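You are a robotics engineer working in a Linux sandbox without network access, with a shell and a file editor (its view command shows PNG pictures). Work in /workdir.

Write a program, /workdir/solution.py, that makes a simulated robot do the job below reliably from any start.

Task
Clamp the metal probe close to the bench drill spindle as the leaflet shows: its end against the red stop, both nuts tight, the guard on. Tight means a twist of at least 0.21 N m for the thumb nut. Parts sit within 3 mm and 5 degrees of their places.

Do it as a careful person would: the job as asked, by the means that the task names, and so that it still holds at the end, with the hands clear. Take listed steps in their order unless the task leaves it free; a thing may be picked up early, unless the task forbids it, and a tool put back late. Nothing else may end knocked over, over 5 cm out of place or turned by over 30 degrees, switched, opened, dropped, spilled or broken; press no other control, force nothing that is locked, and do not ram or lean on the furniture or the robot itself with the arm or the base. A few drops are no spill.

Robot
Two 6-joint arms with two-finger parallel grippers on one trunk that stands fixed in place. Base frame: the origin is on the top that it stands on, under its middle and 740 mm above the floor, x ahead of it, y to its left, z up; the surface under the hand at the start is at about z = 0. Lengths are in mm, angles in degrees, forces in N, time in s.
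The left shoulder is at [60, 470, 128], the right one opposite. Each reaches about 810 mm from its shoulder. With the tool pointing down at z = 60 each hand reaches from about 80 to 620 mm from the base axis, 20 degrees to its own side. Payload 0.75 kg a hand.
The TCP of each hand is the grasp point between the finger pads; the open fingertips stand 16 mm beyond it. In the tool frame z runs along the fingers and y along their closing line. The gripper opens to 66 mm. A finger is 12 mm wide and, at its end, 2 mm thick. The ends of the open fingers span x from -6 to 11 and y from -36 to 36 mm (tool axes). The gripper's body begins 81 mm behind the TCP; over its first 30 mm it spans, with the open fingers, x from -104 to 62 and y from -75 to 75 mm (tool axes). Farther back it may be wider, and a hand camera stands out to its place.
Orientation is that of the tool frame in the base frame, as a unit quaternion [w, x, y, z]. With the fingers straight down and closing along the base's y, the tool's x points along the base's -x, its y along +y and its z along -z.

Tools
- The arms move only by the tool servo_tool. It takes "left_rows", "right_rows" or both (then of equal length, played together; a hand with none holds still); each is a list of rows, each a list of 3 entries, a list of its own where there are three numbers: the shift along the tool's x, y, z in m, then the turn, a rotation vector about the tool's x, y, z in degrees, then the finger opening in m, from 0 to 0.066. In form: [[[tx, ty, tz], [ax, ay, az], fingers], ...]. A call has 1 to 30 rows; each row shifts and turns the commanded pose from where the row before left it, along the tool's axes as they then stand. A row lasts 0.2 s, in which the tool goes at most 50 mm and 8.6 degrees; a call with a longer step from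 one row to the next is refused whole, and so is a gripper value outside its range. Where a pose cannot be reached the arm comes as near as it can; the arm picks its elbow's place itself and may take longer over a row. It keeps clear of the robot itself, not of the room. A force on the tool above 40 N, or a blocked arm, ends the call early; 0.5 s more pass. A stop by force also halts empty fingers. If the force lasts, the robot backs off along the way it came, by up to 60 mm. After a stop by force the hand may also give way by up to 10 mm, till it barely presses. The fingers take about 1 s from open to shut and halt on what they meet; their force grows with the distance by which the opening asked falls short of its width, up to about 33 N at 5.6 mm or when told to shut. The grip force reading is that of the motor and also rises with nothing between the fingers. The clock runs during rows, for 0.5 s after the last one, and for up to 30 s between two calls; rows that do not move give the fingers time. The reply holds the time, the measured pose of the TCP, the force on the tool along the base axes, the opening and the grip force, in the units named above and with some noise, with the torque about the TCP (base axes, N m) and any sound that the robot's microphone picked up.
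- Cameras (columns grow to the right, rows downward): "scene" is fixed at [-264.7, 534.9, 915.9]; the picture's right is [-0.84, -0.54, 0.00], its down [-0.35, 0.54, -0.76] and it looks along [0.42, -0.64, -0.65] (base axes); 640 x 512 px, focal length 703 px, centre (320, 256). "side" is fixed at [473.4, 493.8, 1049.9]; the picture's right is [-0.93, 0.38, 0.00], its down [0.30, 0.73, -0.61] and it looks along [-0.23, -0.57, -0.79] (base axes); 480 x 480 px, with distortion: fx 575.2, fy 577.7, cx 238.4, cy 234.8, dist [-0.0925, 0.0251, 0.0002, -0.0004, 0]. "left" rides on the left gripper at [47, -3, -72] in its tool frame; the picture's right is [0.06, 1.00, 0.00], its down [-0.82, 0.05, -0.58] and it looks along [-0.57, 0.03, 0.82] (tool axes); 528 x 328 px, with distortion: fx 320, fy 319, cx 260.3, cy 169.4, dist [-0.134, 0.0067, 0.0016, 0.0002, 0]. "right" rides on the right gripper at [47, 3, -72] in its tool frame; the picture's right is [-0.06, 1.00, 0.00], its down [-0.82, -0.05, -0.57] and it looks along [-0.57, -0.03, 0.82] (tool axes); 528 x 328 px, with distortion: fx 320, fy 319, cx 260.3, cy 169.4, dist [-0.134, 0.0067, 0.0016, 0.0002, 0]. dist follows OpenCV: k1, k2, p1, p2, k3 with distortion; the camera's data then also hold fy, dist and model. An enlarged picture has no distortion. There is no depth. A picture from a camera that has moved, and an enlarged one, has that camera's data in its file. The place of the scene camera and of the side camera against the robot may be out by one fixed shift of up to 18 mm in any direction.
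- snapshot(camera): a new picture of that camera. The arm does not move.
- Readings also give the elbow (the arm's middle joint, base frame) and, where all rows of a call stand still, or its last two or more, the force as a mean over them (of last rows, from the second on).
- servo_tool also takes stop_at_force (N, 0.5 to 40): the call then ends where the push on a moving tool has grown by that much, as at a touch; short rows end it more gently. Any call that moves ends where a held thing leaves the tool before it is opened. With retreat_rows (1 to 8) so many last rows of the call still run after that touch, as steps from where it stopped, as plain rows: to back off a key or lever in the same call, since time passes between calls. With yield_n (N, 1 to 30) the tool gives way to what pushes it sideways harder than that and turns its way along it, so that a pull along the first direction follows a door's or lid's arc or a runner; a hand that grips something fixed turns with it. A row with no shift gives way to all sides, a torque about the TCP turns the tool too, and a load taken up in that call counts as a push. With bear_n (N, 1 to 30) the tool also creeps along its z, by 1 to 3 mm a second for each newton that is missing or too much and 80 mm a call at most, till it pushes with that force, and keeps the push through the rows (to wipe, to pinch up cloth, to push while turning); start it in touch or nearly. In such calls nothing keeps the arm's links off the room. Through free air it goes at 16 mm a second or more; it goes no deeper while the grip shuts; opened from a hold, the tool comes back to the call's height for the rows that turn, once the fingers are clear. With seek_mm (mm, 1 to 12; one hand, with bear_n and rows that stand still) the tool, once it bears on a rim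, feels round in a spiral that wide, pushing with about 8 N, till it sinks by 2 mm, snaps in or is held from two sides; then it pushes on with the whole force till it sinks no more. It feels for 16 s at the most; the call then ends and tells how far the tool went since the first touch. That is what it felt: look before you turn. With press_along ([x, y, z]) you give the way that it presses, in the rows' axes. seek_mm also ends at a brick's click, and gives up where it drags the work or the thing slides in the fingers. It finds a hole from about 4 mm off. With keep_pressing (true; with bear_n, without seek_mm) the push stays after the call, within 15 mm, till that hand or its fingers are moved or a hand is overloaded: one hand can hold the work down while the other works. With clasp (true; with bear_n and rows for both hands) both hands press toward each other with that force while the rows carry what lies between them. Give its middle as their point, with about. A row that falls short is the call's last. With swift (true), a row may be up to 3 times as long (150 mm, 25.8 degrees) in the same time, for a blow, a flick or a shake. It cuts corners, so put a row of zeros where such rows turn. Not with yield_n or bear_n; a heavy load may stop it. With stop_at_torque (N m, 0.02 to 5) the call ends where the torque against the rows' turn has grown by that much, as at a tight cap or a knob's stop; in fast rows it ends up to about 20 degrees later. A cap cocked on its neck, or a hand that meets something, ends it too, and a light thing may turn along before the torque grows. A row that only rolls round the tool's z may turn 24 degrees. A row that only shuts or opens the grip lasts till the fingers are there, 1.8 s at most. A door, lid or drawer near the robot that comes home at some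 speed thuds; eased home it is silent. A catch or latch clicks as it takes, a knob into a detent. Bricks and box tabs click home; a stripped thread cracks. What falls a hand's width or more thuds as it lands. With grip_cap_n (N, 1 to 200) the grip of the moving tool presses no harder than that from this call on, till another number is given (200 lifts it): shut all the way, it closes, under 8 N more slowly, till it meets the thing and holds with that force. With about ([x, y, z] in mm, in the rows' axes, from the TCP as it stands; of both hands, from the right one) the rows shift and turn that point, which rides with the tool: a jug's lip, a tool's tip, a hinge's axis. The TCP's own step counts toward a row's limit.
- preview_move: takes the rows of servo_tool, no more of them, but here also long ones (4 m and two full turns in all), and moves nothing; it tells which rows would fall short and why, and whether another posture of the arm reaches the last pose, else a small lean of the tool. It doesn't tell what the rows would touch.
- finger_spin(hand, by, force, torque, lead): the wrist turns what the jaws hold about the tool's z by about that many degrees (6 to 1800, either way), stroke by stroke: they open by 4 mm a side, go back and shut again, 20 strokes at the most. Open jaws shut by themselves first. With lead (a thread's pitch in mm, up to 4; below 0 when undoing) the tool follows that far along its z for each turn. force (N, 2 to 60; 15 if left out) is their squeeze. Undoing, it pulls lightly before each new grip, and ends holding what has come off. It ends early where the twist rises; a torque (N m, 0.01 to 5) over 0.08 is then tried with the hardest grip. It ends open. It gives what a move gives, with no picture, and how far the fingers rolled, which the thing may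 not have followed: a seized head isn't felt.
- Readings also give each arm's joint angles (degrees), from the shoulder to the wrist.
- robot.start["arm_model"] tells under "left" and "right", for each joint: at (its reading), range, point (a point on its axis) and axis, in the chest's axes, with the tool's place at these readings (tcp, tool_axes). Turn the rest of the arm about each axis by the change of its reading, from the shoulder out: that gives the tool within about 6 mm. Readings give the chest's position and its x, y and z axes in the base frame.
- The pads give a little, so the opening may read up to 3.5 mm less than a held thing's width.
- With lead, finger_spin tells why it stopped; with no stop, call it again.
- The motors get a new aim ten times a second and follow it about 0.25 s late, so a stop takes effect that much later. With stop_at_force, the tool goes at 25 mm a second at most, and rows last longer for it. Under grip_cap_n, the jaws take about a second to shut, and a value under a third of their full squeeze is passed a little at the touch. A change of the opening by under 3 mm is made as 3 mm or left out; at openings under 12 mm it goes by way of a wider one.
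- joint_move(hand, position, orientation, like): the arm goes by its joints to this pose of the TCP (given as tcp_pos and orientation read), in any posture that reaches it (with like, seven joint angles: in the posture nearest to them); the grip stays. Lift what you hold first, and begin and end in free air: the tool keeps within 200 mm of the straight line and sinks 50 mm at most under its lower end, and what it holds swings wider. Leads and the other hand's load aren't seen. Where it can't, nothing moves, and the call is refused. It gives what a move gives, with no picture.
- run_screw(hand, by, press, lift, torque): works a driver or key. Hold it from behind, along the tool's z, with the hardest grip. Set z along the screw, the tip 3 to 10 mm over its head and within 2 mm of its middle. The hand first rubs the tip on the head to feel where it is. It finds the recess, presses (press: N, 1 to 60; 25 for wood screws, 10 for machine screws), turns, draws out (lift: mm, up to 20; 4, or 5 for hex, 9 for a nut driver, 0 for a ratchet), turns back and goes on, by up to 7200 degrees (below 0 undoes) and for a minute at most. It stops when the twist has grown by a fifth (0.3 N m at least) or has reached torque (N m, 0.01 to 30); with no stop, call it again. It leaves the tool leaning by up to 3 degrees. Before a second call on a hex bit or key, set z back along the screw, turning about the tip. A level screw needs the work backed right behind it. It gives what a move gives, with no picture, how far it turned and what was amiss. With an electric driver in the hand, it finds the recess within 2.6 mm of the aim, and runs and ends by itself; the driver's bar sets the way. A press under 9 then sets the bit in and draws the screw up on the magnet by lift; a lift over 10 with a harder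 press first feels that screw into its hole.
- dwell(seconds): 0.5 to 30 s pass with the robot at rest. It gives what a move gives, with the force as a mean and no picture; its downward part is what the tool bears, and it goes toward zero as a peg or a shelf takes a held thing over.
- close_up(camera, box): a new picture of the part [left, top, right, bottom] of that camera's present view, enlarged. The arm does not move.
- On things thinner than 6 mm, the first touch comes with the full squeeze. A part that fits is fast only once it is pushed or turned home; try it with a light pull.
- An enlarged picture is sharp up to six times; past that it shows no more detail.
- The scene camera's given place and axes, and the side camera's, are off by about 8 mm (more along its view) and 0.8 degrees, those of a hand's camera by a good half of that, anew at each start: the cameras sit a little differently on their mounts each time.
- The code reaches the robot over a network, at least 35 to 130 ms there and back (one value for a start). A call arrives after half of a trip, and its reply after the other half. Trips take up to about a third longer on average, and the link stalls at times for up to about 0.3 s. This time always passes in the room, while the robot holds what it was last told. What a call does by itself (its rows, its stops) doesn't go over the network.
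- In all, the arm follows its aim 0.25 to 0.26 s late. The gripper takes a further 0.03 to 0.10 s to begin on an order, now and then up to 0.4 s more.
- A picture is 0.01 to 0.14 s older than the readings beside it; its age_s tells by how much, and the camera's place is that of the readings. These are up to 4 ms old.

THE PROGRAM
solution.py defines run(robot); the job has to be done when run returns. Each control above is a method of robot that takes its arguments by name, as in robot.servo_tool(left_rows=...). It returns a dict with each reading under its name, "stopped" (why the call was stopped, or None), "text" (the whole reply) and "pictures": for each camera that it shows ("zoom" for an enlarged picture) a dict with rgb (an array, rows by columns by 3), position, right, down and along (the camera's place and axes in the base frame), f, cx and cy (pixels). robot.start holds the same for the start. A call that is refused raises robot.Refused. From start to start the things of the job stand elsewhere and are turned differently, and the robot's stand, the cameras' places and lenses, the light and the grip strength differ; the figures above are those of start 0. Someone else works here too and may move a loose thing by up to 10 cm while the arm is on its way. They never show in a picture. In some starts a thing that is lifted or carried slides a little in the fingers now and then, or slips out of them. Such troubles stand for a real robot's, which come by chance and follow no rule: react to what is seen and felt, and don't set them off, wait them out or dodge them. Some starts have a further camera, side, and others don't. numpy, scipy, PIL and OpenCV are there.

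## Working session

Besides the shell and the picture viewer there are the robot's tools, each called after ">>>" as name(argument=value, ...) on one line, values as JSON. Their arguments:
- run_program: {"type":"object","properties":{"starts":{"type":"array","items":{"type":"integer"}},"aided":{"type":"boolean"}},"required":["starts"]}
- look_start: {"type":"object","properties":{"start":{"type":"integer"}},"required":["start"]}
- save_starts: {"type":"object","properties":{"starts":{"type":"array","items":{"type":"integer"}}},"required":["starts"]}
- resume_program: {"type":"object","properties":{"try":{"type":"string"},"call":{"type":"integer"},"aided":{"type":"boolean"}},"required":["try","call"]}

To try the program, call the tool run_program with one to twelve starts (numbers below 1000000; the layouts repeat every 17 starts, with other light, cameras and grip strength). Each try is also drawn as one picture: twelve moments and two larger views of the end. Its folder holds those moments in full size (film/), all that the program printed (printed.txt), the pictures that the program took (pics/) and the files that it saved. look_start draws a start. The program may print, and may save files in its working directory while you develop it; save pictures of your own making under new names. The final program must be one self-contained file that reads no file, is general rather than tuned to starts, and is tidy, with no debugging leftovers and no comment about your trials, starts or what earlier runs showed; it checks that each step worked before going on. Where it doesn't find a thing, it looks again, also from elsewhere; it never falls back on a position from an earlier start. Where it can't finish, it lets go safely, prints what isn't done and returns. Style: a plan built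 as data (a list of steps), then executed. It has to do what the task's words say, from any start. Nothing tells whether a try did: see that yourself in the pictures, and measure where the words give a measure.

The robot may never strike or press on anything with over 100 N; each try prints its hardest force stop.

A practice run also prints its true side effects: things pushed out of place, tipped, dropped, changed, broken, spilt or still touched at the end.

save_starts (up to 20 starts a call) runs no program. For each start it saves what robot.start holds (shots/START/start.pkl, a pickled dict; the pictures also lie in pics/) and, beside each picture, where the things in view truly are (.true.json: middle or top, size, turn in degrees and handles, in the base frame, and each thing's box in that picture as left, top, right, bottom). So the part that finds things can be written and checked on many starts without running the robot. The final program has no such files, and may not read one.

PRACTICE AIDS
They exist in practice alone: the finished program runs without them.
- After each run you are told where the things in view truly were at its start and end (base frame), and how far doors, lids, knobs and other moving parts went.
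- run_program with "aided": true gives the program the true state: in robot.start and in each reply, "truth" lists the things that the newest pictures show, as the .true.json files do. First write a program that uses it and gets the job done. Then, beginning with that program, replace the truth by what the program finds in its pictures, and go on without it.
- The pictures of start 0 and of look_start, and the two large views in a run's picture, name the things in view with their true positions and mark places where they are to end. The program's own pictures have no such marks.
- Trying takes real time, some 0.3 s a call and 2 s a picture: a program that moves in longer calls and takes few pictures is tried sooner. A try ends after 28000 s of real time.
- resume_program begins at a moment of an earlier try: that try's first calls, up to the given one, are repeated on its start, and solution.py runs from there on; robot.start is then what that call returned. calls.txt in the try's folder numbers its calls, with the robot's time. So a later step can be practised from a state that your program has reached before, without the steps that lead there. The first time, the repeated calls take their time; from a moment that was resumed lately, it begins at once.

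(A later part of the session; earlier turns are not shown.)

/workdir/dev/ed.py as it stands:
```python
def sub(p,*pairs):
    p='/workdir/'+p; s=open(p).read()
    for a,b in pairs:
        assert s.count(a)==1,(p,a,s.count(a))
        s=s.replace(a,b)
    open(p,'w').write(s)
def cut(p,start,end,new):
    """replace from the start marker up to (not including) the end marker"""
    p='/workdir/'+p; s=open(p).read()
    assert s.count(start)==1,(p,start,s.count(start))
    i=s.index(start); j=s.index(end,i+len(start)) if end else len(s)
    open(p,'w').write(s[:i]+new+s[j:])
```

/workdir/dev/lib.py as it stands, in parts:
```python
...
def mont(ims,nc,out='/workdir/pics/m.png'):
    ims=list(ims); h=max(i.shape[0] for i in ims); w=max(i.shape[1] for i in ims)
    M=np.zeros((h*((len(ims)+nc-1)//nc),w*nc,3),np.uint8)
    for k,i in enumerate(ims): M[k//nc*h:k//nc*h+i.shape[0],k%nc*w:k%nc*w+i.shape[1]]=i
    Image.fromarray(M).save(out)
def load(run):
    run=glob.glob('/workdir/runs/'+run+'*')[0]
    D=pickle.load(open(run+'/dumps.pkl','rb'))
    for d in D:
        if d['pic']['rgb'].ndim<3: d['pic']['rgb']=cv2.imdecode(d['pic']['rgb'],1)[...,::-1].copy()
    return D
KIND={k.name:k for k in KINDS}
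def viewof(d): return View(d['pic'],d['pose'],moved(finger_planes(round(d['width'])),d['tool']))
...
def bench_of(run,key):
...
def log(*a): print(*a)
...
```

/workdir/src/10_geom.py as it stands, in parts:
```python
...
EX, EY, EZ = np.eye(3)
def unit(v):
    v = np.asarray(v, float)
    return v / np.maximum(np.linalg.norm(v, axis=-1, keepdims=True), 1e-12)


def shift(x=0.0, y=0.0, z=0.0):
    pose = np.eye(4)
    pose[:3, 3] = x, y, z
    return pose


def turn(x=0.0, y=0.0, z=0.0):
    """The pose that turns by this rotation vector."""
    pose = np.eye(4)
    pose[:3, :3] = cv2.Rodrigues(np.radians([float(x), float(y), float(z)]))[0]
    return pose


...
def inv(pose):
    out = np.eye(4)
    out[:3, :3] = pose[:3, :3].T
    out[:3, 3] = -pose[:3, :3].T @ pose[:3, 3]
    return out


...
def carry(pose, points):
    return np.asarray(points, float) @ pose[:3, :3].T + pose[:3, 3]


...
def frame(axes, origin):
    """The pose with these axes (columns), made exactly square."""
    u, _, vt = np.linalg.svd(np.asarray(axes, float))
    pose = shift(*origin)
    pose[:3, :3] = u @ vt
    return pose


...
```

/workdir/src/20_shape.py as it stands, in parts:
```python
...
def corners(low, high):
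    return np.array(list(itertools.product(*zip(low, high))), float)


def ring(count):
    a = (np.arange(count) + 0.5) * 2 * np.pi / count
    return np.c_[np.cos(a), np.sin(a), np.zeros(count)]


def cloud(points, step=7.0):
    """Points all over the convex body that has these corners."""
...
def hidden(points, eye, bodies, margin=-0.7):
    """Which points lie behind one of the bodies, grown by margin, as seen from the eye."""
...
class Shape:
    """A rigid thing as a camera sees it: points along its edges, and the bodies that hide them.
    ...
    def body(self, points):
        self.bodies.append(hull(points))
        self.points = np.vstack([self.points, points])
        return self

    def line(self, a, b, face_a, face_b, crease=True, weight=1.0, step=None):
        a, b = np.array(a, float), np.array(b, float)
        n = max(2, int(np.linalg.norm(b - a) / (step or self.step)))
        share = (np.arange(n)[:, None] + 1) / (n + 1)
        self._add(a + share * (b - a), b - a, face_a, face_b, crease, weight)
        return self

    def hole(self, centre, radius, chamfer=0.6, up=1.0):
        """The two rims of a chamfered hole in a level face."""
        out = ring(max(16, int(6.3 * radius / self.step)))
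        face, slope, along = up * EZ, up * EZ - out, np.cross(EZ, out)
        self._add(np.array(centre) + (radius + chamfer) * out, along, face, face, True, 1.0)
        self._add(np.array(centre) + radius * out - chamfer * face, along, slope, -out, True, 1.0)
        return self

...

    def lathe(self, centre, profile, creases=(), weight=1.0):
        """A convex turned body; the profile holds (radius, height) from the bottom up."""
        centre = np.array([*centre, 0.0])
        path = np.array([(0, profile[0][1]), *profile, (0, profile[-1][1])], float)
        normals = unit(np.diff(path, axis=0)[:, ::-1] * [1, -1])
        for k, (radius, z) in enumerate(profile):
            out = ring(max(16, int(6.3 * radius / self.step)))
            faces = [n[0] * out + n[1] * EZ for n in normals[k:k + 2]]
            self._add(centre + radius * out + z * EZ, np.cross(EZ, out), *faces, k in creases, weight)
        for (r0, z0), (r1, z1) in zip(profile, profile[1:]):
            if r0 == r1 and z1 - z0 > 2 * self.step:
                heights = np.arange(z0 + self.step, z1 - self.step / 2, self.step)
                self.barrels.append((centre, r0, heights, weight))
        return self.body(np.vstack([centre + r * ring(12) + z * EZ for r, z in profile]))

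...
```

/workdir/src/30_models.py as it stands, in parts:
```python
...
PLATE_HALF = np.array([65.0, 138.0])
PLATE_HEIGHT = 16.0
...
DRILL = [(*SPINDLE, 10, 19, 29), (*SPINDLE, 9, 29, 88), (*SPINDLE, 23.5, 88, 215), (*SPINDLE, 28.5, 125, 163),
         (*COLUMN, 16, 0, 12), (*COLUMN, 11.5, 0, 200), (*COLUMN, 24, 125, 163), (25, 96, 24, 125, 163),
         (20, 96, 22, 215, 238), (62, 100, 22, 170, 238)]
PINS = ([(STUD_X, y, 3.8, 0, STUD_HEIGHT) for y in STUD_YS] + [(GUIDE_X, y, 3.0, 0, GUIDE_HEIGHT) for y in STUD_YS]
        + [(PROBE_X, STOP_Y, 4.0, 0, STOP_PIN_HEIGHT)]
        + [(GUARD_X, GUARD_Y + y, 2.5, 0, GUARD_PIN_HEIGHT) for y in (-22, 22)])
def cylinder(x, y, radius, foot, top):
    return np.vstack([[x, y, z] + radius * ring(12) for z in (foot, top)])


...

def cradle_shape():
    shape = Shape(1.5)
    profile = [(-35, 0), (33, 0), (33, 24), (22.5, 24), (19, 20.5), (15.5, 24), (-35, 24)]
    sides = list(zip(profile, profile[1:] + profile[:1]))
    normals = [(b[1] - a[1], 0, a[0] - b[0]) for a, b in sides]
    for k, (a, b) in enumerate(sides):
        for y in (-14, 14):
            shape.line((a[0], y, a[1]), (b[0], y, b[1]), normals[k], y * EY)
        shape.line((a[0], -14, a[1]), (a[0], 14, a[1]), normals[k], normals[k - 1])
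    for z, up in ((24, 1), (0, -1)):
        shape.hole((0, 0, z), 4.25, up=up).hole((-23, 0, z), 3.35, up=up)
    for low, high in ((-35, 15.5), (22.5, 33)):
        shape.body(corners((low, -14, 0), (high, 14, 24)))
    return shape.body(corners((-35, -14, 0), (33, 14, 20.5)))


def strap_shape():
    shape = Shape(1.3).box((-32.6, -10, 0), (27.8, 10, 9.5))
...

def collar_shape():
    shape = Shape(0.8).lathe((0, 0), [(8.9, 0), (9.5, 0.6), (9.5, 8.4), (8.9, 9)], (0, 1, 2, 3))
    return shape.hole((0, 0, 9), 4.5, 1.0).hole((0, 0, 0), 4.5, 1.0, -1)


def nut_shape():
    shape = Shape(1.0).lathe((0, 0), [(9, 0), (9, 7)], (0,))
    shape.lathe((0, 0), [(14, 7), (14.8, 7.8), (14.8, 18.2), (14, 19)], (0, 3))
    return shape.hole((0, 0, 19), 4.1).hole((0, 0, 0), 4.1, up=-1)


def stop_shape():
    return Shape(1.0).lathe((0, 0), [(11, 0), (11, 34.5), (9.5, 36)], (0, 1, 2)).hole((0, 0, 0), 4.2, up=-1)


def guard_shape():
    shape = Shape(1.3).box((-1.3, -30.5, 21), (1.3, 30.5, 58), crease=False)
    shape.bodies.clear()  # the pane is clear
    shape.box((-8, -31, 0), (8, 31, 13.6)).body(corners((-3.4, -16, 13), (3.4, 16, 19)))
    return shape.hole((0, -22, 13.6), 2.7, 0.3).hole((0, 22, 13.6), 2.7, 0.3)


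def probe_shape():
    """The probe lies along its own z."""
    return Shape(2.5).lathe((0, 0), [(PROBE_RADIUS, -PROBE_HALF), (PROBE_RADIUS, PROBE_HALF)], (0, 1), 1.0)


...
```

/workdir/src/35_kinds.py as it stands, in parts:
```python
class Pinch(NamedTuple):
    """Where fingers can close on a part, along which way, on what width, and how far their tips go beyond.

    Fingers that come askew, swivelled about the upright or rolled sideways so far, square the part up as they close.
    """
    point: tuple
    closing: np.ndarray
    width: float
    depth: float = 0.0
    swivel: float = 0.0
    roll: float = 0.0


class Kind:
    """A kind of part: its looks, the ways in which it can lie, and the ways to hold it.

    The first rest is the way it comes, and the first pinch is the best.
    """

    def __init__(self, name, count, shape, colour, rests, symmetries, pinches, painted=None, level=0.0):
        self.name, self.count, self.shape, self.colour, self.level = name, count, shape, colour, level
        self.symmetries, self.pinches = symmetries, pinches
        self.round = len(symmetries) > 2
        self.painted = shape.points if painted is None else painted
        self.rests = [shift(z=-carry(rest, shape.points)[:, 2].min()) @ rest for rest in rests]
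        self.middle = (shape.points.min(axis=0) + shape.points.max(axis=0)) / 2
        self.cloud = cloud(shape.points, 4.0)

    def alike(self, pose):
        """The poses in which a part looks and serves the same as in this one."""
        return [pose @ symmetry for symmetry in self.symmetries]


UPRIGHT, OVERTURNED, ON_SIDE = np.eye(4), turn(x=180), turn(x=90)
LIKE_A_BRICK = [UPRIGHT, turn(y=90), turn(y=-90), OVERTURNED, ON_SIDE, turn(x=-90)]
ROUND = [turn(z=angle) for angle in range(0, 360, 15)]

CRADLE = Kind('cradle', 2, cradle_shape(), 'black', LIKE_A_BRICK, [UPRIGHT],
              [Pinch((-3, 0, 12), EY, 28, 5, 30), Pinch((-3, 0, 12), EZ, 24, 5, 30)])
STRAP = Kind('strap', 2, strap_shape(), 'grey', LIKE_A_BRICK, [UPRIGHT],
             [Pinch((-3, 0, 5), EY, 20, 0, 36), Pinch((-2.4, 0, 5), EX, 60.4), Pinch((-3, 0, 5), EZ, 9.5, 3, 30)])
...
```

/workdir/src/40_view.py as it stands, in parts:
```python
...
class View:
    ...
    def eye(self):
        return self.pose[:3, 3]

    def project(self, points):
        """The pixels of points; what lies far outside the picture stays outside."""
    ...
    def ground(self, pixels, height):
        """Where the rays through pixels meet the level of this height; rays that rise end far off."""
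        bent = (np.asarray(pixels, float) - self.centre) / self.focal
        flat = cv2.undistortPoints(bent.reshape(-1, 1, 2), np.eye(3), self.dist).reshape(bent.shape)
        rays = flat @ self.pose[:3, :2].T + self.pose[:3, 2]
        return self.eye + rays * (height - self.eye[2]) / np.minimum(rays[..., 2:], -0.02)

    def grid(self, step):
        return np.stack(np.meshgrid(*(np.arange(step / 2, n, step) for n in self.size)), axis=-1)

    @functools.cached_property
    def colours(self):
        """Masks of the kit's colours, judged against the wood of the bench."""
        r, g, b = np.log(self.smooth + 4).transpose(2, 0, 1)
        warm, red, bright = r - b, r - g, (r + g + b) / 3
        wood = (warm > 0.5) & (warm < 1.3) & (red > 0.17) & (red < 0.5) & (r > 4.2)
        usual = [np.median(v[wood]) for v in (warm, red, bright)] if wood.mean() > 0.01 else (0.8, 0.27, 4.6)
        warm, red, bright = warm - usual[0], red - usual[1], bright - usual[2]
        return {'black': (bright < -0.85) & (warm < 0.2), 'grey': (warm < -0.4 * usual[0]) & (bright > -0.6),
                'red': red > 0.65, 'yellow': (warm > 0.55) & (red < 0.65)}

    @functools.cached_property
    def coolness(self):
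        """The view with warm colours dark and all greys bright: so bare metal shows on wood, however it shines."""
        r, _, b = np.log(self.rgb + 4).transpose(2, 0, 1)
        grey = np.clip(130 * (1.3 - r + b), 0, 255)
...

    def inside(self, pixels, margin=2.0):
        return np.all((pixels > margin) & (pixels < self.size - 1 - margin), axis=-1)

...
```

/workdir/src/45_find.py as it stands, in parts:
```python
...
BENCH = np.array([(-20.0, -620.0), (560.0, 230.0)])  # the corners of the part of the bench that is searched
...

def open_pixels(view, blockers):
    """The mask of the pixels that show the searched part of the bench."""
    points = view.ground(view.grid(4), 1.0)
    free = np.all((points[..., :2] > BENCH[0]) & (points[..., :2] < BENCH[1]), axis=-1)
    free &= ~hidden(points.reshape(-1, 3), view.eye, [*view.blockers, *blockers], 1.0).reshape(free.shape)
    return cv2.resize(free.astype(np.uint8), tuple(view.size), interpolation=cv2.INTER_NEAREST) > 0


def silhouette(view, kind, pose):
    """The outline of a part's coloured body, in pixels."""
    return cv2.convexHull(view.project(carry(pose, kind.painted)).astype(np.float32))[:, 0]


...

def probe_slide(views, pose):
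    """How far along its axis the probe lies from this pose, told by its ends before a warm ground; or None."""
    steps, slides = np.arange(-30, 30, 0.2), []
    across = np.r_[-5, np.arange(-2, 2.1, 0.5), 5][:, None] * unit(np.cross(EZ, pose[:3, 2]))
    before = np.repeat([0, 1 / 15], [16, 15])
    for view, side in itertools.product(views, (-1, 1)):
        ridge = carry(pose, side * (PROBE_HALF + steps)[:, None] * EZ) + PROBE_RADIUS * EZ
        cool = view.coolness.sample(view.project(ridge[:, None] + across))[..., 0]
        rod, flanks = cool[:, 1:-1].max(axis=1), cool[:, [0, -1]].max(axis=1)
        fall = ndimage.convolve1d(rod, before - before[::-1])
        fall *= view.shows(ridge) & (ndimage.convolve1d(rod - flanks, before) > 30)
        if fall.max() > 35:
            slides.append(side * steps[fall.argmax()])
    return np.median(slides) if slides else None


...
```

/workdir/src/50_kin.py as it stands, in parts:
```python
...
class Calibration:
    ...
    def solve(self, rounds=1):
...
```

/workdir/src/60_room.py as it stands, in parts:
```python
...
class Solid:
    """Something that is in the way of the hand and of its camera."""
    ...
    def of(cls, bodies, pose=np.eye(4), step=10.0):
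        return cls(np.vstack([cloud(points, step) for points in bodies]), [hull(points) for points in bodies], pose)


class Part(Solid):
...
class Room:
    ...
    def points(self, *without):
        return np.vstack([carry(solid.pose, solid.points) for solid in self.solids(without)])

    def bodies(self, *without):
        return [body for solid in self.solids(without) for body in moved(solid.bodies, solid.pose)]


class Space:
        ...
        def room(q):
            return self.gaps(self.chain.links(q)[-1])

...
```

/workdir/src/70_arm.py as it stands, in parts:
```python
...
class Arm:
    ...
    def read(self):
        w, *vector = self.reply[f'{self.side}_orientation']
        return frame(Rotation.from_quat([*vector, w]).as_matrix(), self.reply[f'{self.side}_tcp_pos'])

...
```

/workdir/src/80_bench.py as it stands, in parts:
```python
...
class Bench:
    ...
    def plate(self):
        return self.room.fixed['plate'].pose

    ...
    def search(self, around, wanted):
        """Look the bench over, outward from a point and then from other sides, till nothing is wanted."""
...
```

```bash
cd /workdir; sed -n 345,365p runs/014_start21/printed.txt | cut -c1-200; for s in 22 24 30; do echo == $s; grep -n "=====\ Fit\|held\|result" runs/014_start$s/printed.txt | sed -n 18,32p | cut -c1-150; done
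```

```text
  turned 12 1004.5 0.2 29.2 0.03 [0.05, 0.29, 0.02] [5.2, 4.5, -0.1]
  turned 13 1013.4 -0.1 29.0 0.05 [0.05, 0.35, 0.03] [6.3, 5.1, 0.1]
  turned 14 1022.0 -0.4 29.0 0.03 [0.06, 0.29, 0.02] [5.6, 5.6, 1.4]
  turned 15 1030.9 -0.7 29.2 0.11 [0.01, 0.29, 0.08] [7.7, 5.1, 0.7]
      #164       #165   nut [-0.17 -0.11  0.33 -0.18 -0.24 -0.  ] 0.73 [{'centre': [311.0, -195.0, 70.0], 'yaw': 92.0, 'tilt': 0}, {'centre': [311.0, -281.0, 78.0], 'yaw': -61.0, 'tilt': 0}]
  turned 16 1039.3 0.3 29.2 0.1 [-0.01, 0.29, 0.08] [6.2, 4.8, -0.8]
  turned 17 1047.5 0.0 29.2 -0.04 [-0.1, 0.03, -0.06] [7.5, 7.7, 0.8]
  turned 18 1053.6 -0.3 29.2 0.06 [0.0, 0.22, 0.04] [8.3, 8.1, -0.4]
  turned 19 1059.7 -0.6 29.2 0.01 [0.03, 0.29, -0.01] [6.5, 5.8, 0.2]
      #166       #167   nut [-0.38 -0.06  0.4  -0.17 -0.27 -0.  ] 0.74 [{'centre': [311.0, -195.0, 70.0], 'yaw': 91.0, 'tilt': 0}, {'centre': [311.0, -281.0, 78.0], 'yaw': -61.0, 'tilt': 0}]
  turned 20 1066.1 0.4 29.2 0.1 [0.03, 0.28, 0.08] [7.0, 5.6, 0.7]
  turned 21 1074.4 0.1 29.2 0.11 [-0.02, 0.24, 0.09] [7.5, 7.0, 0.9]
  turned 22 1083.0 -0.2 29.2 0.11 [-0.04, 0.32, 0.1] [6.1, 5.3, 0.3]
STOP stopped in row 12 (right hand): the held thing left the tool; the commanded pose is now the measured one 0.0 [-0.3, -0.6, 1.1]
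  turned 23 1089.4 -0.5 0.0 -0.02 [-0.04, -0.24, -0.02] [-0.3, -0.6, 1.1]
      #168       #169   nut [-0.2  -0.23  0.17 -0.32 -0.01 -0.  ] 0.73 [{'centre': [311.0, -195.0, 70.0], 'yaw': 94.0, 'tilt': 0}, {'centre': [311.0, -281.0, 78.0], 'yaw': -102.0, 'tilt': 0}]
Tighten the thumb nut by the drill: the thumb nut does not come tight
  stroke 90 35 [ 28.59  17.49 102.69  31.92  78.51  52.84]
      #170   plate [-0.26 -0.27 -0.09 -0.   -0.3  -0.01] 0.76 205
  settle 0 [1.39 0.44 3.46] 0.51 [-0.31  0.34 -0.56  0.16  0.78 -0.44]
  settle 1 [0.22 0.31 1.19] 0.39 [-0.29  0.56 -0.31  0.19  0.61 -0.4 ]
== 22
129:      #69       #70   held [  2.76  -0.22   0.45   2.33 -20.02  -1.26] 0.77 width 19.2
137:      #75       #76   held [-0.16 -0.12 -0.2  -1.04  0.9   0.2 ] 0.7 width 19.2
141:      #77       #78   held [ 0.16 -0.23  0.56 -1.3  -0.89 -0.16] 0.73 width 19.2
146:      #79       #80   held [-0.01 -0.16 -0.   -1.   -0.15 -0.01] 0.72 width 19.2
151:      #81       #82   result [ 0.08 -0.18  1.61  0.43  0.63 -0.05] 0.85
154:===== Fit the strap by the end stop
163:      #87       #88   held [  5.45   0.71  -8.55  -0.92 -15.51   5.12] 0.23 width 18.9
177:      #96       #97   held [ 0.23 -2.62 -0.65  0.55 -2.73 -0.04] 0.65 width 19.2
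182:      #98       #99   held [-0.03 -0.03 -0.04 -0.1   0.12 -0.15] 0.65 width 19.2
187:      #100       #101   result [-0.27  0.03  2.75 -0.5  -0.47 -0.55] 0.8
190:===== Fit the collar by the drill
199:      #106       #107   held [-0.43 -1.61 -0.14  0.82  0.88  0.  ] 0.74 width 17.5
203:      #108       #109   held [-0.25 -0.05 -0.23 -0.29  1.62 -0.01] 0.75 width 17.5
207:      #110       #111   result [ 0.46  0.06  1.25  0.34 -0.12 -0.  ] 0.74
210:===== Fit the collar by the end stop
== 24
134:      #72       #73   held [-0.05 -0.04  0.09 -0.14  0.17 -0.08] 0.66 width 60.2
139:      #74       #75   result [ 0.48 -0.37  2.43 -0.97  0.1  -0.08] 0.79
142:===== Fit the strap by the end stop
150:      #80       #81   held [ 0.72 -0.69 -0.23 -0.09  0.03 -0.02] 0.66 width 60.2
158:      #86       #87   held [ 0.65 -1.29  0.23 -0.75 -0.57  0.13] 0.61 width 19.2
164:      #88       #89   held [-0.21 -0.2   0.51 -0.6   0.27  0.08] 0.66 width 19.2
169:      #90       #91   result [-0.53 -0.37  2.38 -0.19  1.58 -0.33] 0.79
172:===== Fit the collar by the drill
180:      #96       #97   held [-0.17  0.49 -0.09 -0.16  0.37  0.  ] 0.69 width 17.9
184:      #98       #99   held [-0.07 -0.07 -0.08  0.27  0.3   0.  ] 0.7 width 17.8
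188:      #100       #101   result [ 0.23 -0.17 -0.25  0.32  0.3  -0.17] 0.67
191:===== Fit the collar by the end stop
200:      #106       #107   held [-0.67 -0.58 -0.35  0.2   0.19 -0.  ] 0.71 width 17.6
204:      #108       #109   held [-0.01  0.   -0.05 -0.02 -0.    0.  ] 0.72 width 17.6
208:      #110       #111   result [-0.01 -0.17 -0.36  0.32  0.23  0.  ] 0.66
== 30
137:      #73       #74   held [ 0.21 -0.93  0.57 -5.64 -0.06 -0.1 ] 0.68 width 60.2
142:      #75       #76   held [-0.02 -0.06  0.05 -0.14 -0.11  0.04] 0.68 width 60.2
148:      #77       #78   result [-0.23 -0.74  2.23 -1.16  0.21  0.44] 0.77
151:===== Fit the strap by the end stop
158:      #83       #84   held [-0.22  0.76 -0.1   0.82 -0.08 -0.03] 0.72 width 19.4
163:      #85       #86   held [ 0.14  0.28  0.41  1.44 -0.33  0.04] 0.72 width 19.4
166:      #87       #88   held [ 0.01  0.06  0.05  0.46 -0.14  0.01] 0.73 width 19.4
171:      #89       #90   result [ 0.64  0.2   2.26 -1.26  0.58  0.27] 0.8
174:===== Fit the collar by the drill
182:      #95       #96   held [-0.43  0.91 -0.07 -0.18  1.64  0.01] 0.71 width 17.7
186:      #97       #98   held [-0.03  0.08 -0.07  0.53  0.1   0.  ] 0.72 width 17.7
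190:      #99       #100   result [-0.15  0.62  1.05  0.2   0.11 -0.  ] 0.68
193:===== Fit the collar by the end stop
200:      #105       #106   held [-0.12  1.17 -0.11 -0.77  1.04  0.  ] 0.71 width 17.7
204:      #107       #108   held [-0.02 -0.04  0.04 -0.33  0.23  0.  ] 0.71 width 17.7grep: warning: stray \ before white space
grep: warning: stray \ before white space
grep: warning: stray \ before white space
```

```bash
cd /workdir; cat > /tmp/e1.py <<'EOF'
exec(open('/workdir/dev/ed.py').read())
sub('src/20_shape.py',
("""    def lathe(self, centre""", """    def prism(self, profile, half):
        \"\"\"The edges of a bar that has this outline in x and z, counterclockwise, and reaches so far along y.\"\"\"
        sides = list(zip(profile, profile[1:] + profile[:1]))
        normals = [(b[1] - a[1], 0, a[0] - b[0]) for a, b in sides]
        for k, (a, b) in enumerate(sides):
            for y in (-half, half):
                self.line((a[0], y, a[1]), (b[0], y, b[1]), normals[k], y * EY)
            self.line((a[0], -half, a[1]), (a[0], half, a[1]), normals[k], normals[k - 1])
        return self

    def lathe(self, centre"""))
cut('src/30_models.py', "def cradle_shape():", "def collar_shape():", '''def cradle_shape():
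    shape = Shape(1.5).prism([(-35, 0), (33, 0), (33, 24), (22.5, 24), (19, 20.5), (15.5, 24), (-35, 24)], 14)
    for z, up in ((24, 1), (0, -1)):
        shape.hole((0, 0, z), 4.25, up=up).hole((-23, 0, z), 3.35, up=up)
    for low, high in ((-35, 15.5), (22.5, 33)):
        shape.body(corners((low, -14, 0), (high, 14, 24)))
    return shape.body(corners((-35, -14, 0), (33, 14, 20.5)))


def strap_shape():
    shape = Shape(1.3).prism([(-33, -2), (-29, -2), (-29, 0), (28, 0), (28, 10), (-33, 10)], 10)
    for x, radius in ((0, 4.25), (-23, 3.25)):
        shape.hole((x, 0, 10), radius).hole((x, 0, 0), radius, 1.5, -1)
    return shape.body(corners((-33, -10, 0), (28, 10, 10))).body(corners((-33, -10, -2), (-29, 10, 0)))


''')
open('/workdir/src/35_kinds.py','w').write('''class Pinch(NamedTuple):
    """Where fingers can close on a part, along which way, on what width, and how far their tips go beyond.

    Fingers that come askew, swivelled about the upright or rolled sideways so far, square the part up as they close.
    No corner of a tip may come farther under the point than there is room for.
    """
    point: tuple
    closing: np.ndarray
    width: float
    depth: float
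    swivel: float = 0.0
    roll: float = 0.0
    room: float = np.inf

    def depth_at(self, lean):
        sine, cosine = np.abs([np.sin(np.radians(lean)), np.cos(np.radians(lean))])
        return min(self.depth, (self.room - 5 * sine) / cosine) if cosine > 0.6 else min(self.depth, self.room)


class Kind:
    """A kind of part: its looks, the ways in which it can lie, and the ways to hold it.

    The first rest is the way it comes, and the first pinch is the best.
    """

    def __init__(self, name, count, shape, colour, rests, symmetries, pinches, painted=None, level=0.0):
        self.name, self.count, self.shape, self.colour, self.level = name, count, shape, colour, level
        self.symmetries, self.pinches = symmetries, pinches
        self.round = len(symmetries) > 2
        self.painted = shape.points if painted is None else painted
        self.rests = [shift(z=-carry(rest, shape.points)[:, 2].min()) @ rest for rest in rests]
        self.middle = (shape.points.min(axis=0) + shape.points.max(axis=0)) / 2
        self.cloud = cloud(shape.points, 4.0)

    def alike(self, pose):
        """The poses in which a part looks and serves the same as in this one."""
        return [pose @ symmetry for symmetry in self.symmetries]

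    def flipped(self, pose, quarters=False):
        """This pose and the others in which the part's coloured body fills about the same place."""
        centre = (self.painted.min(axis=0) + self.painted.max(axis=0)) / 2
        long = np.eye(3)[np.ptp(self.painted, axis=0).argmax()]
        flips = [turn(*angle * long) @ turn(*end * np.roll(long, 1))
                 for angle in range(0, 360, 90 if quarters else 180) for end in (0, 180)]
        return [pose @ shift(*centre) @ flip @ shift(*-centre) for flip in ([UPRIGHT, OVERTURNED] if self.round else flips)]

    def lowest(self, pose):
        return carry(pose, self.shape.points)[:, 2].min()


UPRIGHT, OVERTURNED, ON_SIDE = np.eye(4), turn(x=180), turn(x=90)
TUMBLED = [ON_SIDE, turn(x=-90), OVERTURNED, turn(y=90), turn(y=-90)]
ROUND = [turn(z=angle) for angle in range(0, 360, 15)]

CRADLE = Kind('cradle', 2, cradle_shape(), 'black', [UPRIGHT, *TUMBLED], [UPRIGHT],
              [Pinch((-3, 0, 12), EY, 28, 5, 30), Pinch((-3, 0, 12), EZ, 24, 5, 30)])
STRAP = Kind('strap', 2, strap_shape(), 'grey', [turn(y=1.9), *TUMBLED], [UPRIGHT],
             [Pinch((-2.7, 0, 5), EY, 20, 4, 36, room=4.4), Pinch((-2.5, 0, 5), EX, 61, 4, room=4.0),
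              Pinch((-2.7, 0, 5), EZ, 10, 3, 30)])
COLLAR = Kind('collar', 2, collar_shape(), 'black', [UPRIGHT, ON_SIDE], ROUND,
              [Pinch((0, 0, 4.5), EY, 19, 4, room=3.3)])
NUT = Kind('thumb nut', 2, nut_shape(), 'yellow', [UPRIGHT, ON_SIDE, OVERTURNED], ROUND,
           [Pinch((0, 0, 13), EY, 29.6, 4)])
STOP = Kind('end stop', 1, stop_shape(), 'red', [UPRIGHT, ON_SIDE, OVERTURNED], ROUND, [Pinch((0, 0, 20), EY, 22, 5)])
GUARD = Kind('guard', 1, guard_shape(), 'yellow', [UPRIGHT, turn(y=98)], [UPRIGHT, turn(z=180)],
             [Pinch((0, 0, 7), EY, 62, 2), Pinch((0, 0, 40), EX, 2.6, 8, 44), Pinch((0, 0, 48), EX, 2.6, 6, 44, 34)],
             painted=corners((-8, -31, 0), (8, 31, 13.6)))
PROBE = Kind('probe', 1, probe_shape(), 'grey', [ON_SIDE], [UPRIGHT, turn(y=180)],
             [Pinch((0, 0, 14), EX, 3.5, 9), Pinch((0, 0, 14), EX, 3.5, 0.8)], level=24.5)
KINDS = [CRADLE, STRAP, COLLAR, NUT, STOP, GUARD, PROBE]

''')
EOF
python3 /tmp/e1.py; cat > /tmp/t.py <<'EOF'
exec(open('/workdir/dev/lib.py').read())
print(carry(STRAP.rests[0], [(-33,0,-2),(-29,0,-2),(28,0,0),(-2.7,0,5)]))
ims=[]
for run,ns in (('014_start22',(69,81,100)),('014_start24',(72,)),('014_start30',(73,83))):
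    D=load(run)
    for n in ns:
        ims.append(np.asarray(D[n]['pic']['rgb'])[::-1,::-1])
mont(ims,2)
EOF
python3 /tmp/t.py
```

```text
[[-33.05   0.     0.13]
 [-29.05   0.     0.  ]
 [ 27.98   0.     0.11]
 [ -2.53   0.     6.12]]
```

View /workdir/pics/m.png

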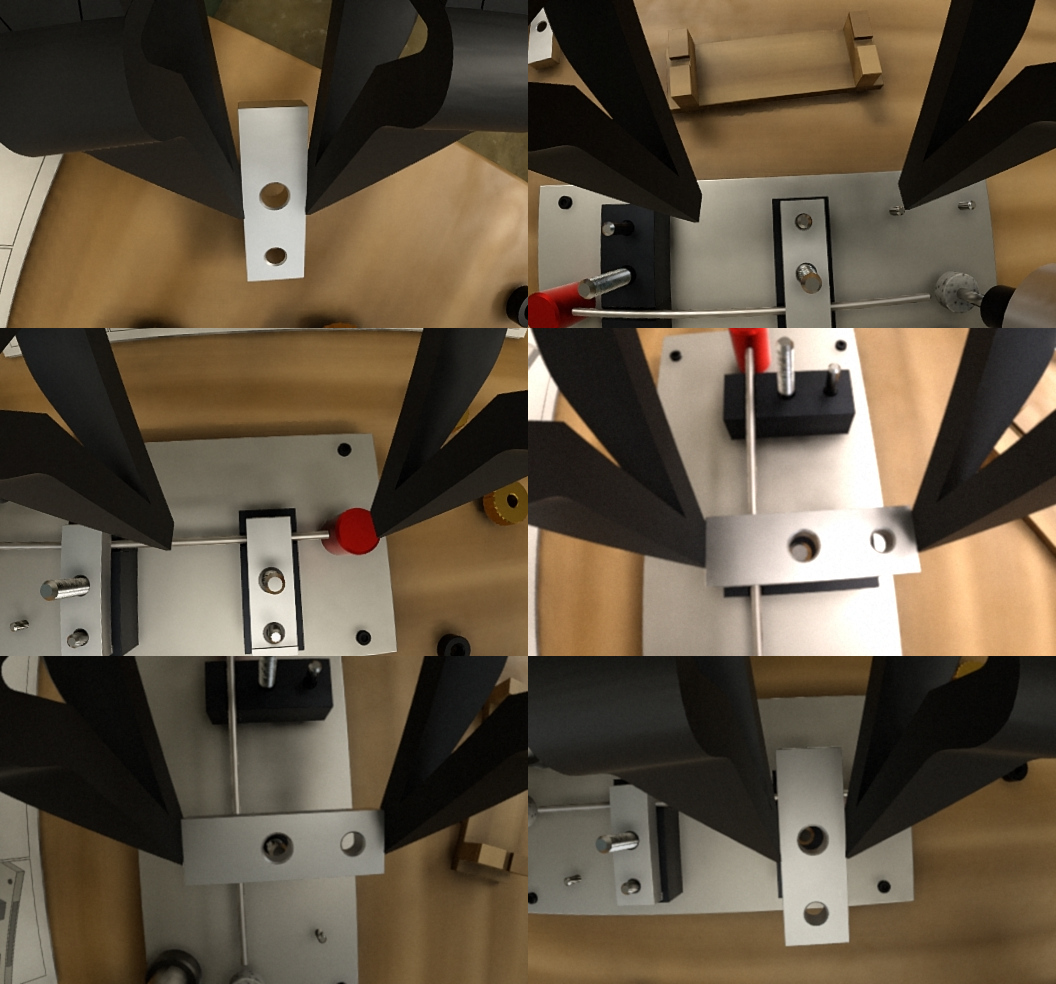

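```bash
cd /workdir; cat > /tmp/e2.py <<'EOF'
exec(open('/workdir/dev/ed.py').read())
sub('src/35_kinds.py', ("room=4.4", "room=4.2"))
sub('src/40_view.py', ("""    def inside(self, pixels""", """    @functools.cached_property
    def crisp(self):
        \"\"\"The mask of sharp edges, by which a grey thing shows on the grey plate.\"\"\"
        grey = np.log(self.smooth.mean(axis=2) + 20)
        fine, coarse = (ndimage.gaussian_gradient_magnitude(grey, sigma) for sigma in (0.9, 3.0))
        return fine - coarse > 0.012

    def inside(self, pixels"""))
cut('src/45_find.py', "def open_pixels(", "def silhouette(", '''def open_pixels(view, blockers, level=1.0, margin=1.0, within=None):
    """The mask of the pixels that show this level, in the searched part of the bench or within the plate at a pose."""
    points = view.ground(view.grid(4), level)
    if within is None:
        free = np.all((points[..., :2] > BENCH[0]) & (points[..., :2] < BENCH[1]), axis=-1)
    else:
        free = np.all(np.abs(carry(inv(within), points)[..., :2]) < PLATE_HALF - margin, axis=-1)
    free &= ~hidden(points.reshape(-1, 3), view.eye, [*view.blockers, *blockers], margin).reshape(free.shape)
    return cv2.resize(free.astype(np.uint8), tuple(view.size), interpolation=cv2.INTER_NEAREST) > 0


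''')
sub('src/45_find.py', ("def probe_slide(", '''def patches(view, kind, mask):
    """The outlines, in pixels, of the patches in a mask that are about as large as a part; the largest first."""
    _, labels = cv2.connectedComponents(cv2.dilate(mask.astype(np.uint8), np.ones((9, 9), np.uint8)))
    small, middle, large = np.sort(np.ptp(kind.painted, axis=0))
    out = []
    for number in np.flatnonzero(np.bincount(labels[mask], minlength=1) > 60):
        outline = cv2.convexHull(np.argwhere(mask & (labels == number))[:, ::-1].astype(np.float32))[:, 0]
        on_bench = view.ground(outline, PLATE_HEIGHT)[:, :2].astype(np.float32)
        length, area = 2 * cv2.minEnclosingCircle(on_bench)[1], cv2.contourArea(cv2.convexHull(on_bench))
        if 0.35 * large < length < 2 * large + 15 and 0.4 * small * middle < area < 4 * (middle + 5) * (large + 5):
            out.append((area, outline))
    return [outline for _, outline in sorted(out, key=lambda item: -item[0])]


def fit_outlines(kind, views, outlines):
    """The poses, of all that there are, in which a part fills these outlines best; a little of it may be hidden."""
    ways = ring(20)[:, :2]
    rays = [unit(view.ground(outline.mean(axis=0), 0.0) - view.eye) for view, outline in zip(views, outlines)]
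    across = [np.eye(3) - np.outer(ray, ray) for ray in rays]
    place = np.linalg.solve(sum(across), sum(a @ view.eye for a, view in zip(across, views)))
    body = kind.painted[ConvexHull(kind.painted).vertices]
    centre = body.mean(axis=0)

    def cost(places, turns):
        points = places[:, None] + np.einsum('nij,kj->nki', turns.as_matrix(), body - centre)
        total = np.minimum(points[..., 2].min(axis=1) + 1, 0) ** 2
        for view, outline in zip(views, outlines):
            over = (view.project(points) @ ways.T).max(axis=1) - (outline @ ways.T).max(axis=0)
            over *= np.linalg.norm(place - view.eye) / view.focal[0]
            total += np.where(over > 0, np.log1p(over ** 2), 2 * np.log1p(over ** 2)).sum(axis=1)
        return total

    random = np.random.default_rng(0)
    turns = Rotation.from_quat(random.normal(size=(1500, 4)))
    turns = turns[np.argsort(cost(np.tile(place, (len(turns), 1)), turns))[:24]]
    places = np.tile(place, (len(turns), 1))
    for spread in np.geomspace(8, 0.4, 25):
        steps = spread * random.normal(size=(len(turns), 30, 6)) * (np.arange(30) > 0)[:, None]
        parents = np.repeat(np.arange(len(turns)), 30)
        places = places[parents] + 0.5 * steps.reshape(-1, 6)[:, :3]
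        turns = Rotation.from_rotvec(steps.reshape(-1, 6)[:, 3:], degrees=True) * turns[parents]
        costs = cost(places, turns).reshape(-1, 30)
        best = 30 * np.arange(len(costs)) + costs.argmin(axis=1)
        places, turns = places[best], turns[best]
    out = []
    for k in np.argsort(costs.min(axis=1)):
        pose = frame(turns[int(k)].as_matrix(), places[k]) @ shift(*-centre)
        if all(cKDTree(carry(other, body)).query(carry(pose, body))[0].max() > 5 for other in out):
            out.append(pose)
    return out[:3]


def probe_slide('''))
EOF
python3 /tmp/e2.py
cat >> dev/lib.py <<'EOF'
SOLIDS = {'plate': lambda p: Solid.of([cylinder(*b) for b in DRILL + PINS] + [corners((*-PLATE_HALF, -PLATE_HEIGHT), (*PLATE_HALF, 0))], p, 6)}
def bench_at(run, d, base=None):
    """a bench with the room as in dump d"""
    b = base or bench_of(run, 0)
    for k, p in d['fixed'].items(): b.room.fixed[k].pose = p
    b.room.parts = []
    for n, p, m, h in d['parts']:
        q = Part(KIND[n], p, 1.0); q.mounted = m; b.room.parts.append(q)
    return b
EOF
cat > /tmp/t.py <<'EOF'
exec(open('/workdir/dev/lib.py').read())
def strays(self, view, kind):
    others = [part for part in self.room.parts if part.kind.colour != kind.colour]
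    blockers = self.room.bodies(*others, self.room.fixed.get('rest'))
    on_plate = open_pixels(view, self.room.bodies() if kind.colour == 'grey' else blockers, PLATE_HEIGHT + 3.5, 3.0, self.plate)
    colour = cv2.morphologyEx(view.colours[kind.colour].astype(np.uint8), cv2.MORPH_OPEN, np.ones((2, 2))) > 0
    mask = colour & open_pixels(view, blockers, 3.5, 3.0) | on_plate & (view.crisp if kind.colour == 'grey' else colour)
    return mask, patches(view, kind, mask)
ims=[]
for run,ns in (('014_start33',None),('014_start17',None),('014_start19',None),('014_start27',None)):
    D=load(run); b=bench_of(run,0)
    txt=open(glob.glob('/workdir/runs/'+run+'*')[0]+'/printed.txt').read().split('\n')
    import re
    for i,l in enumerate(txt):
        if 'slipped' in l:
            n=int(re.search(r'#(\d+)',' '.join(txt[i+1:i+4])).group(1))
            kind=next(k for k in KINDS if 'the '+k.name+' slipped' in l)
            for m in (n,):
                d=D[m]; bench_at(run,d,b); v=viewof(d)
                mask,P=strays(b,v,kind)
                im=v.rgb.astype(np.uint8).copy(); im[mask]=im[mask]//2+np.uint8([0,120,0])
                for o in P: cv2.polylines(im,[o.astype(np.int32)],True,(255,0,255),1)
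                print(run,m,kind.name,len(P)); ims.append(im[::-1,::-1])
mont(ims,2)
EOF
python3 /tmp/t.py
```

```text
014_start33 46 cradle 1
014_start17 44 cradle 1
014_start17 137 thumb nut 1
014_start19 88 strap 1
014_start19 118 collar 1
014_start27 103 collar 1
```

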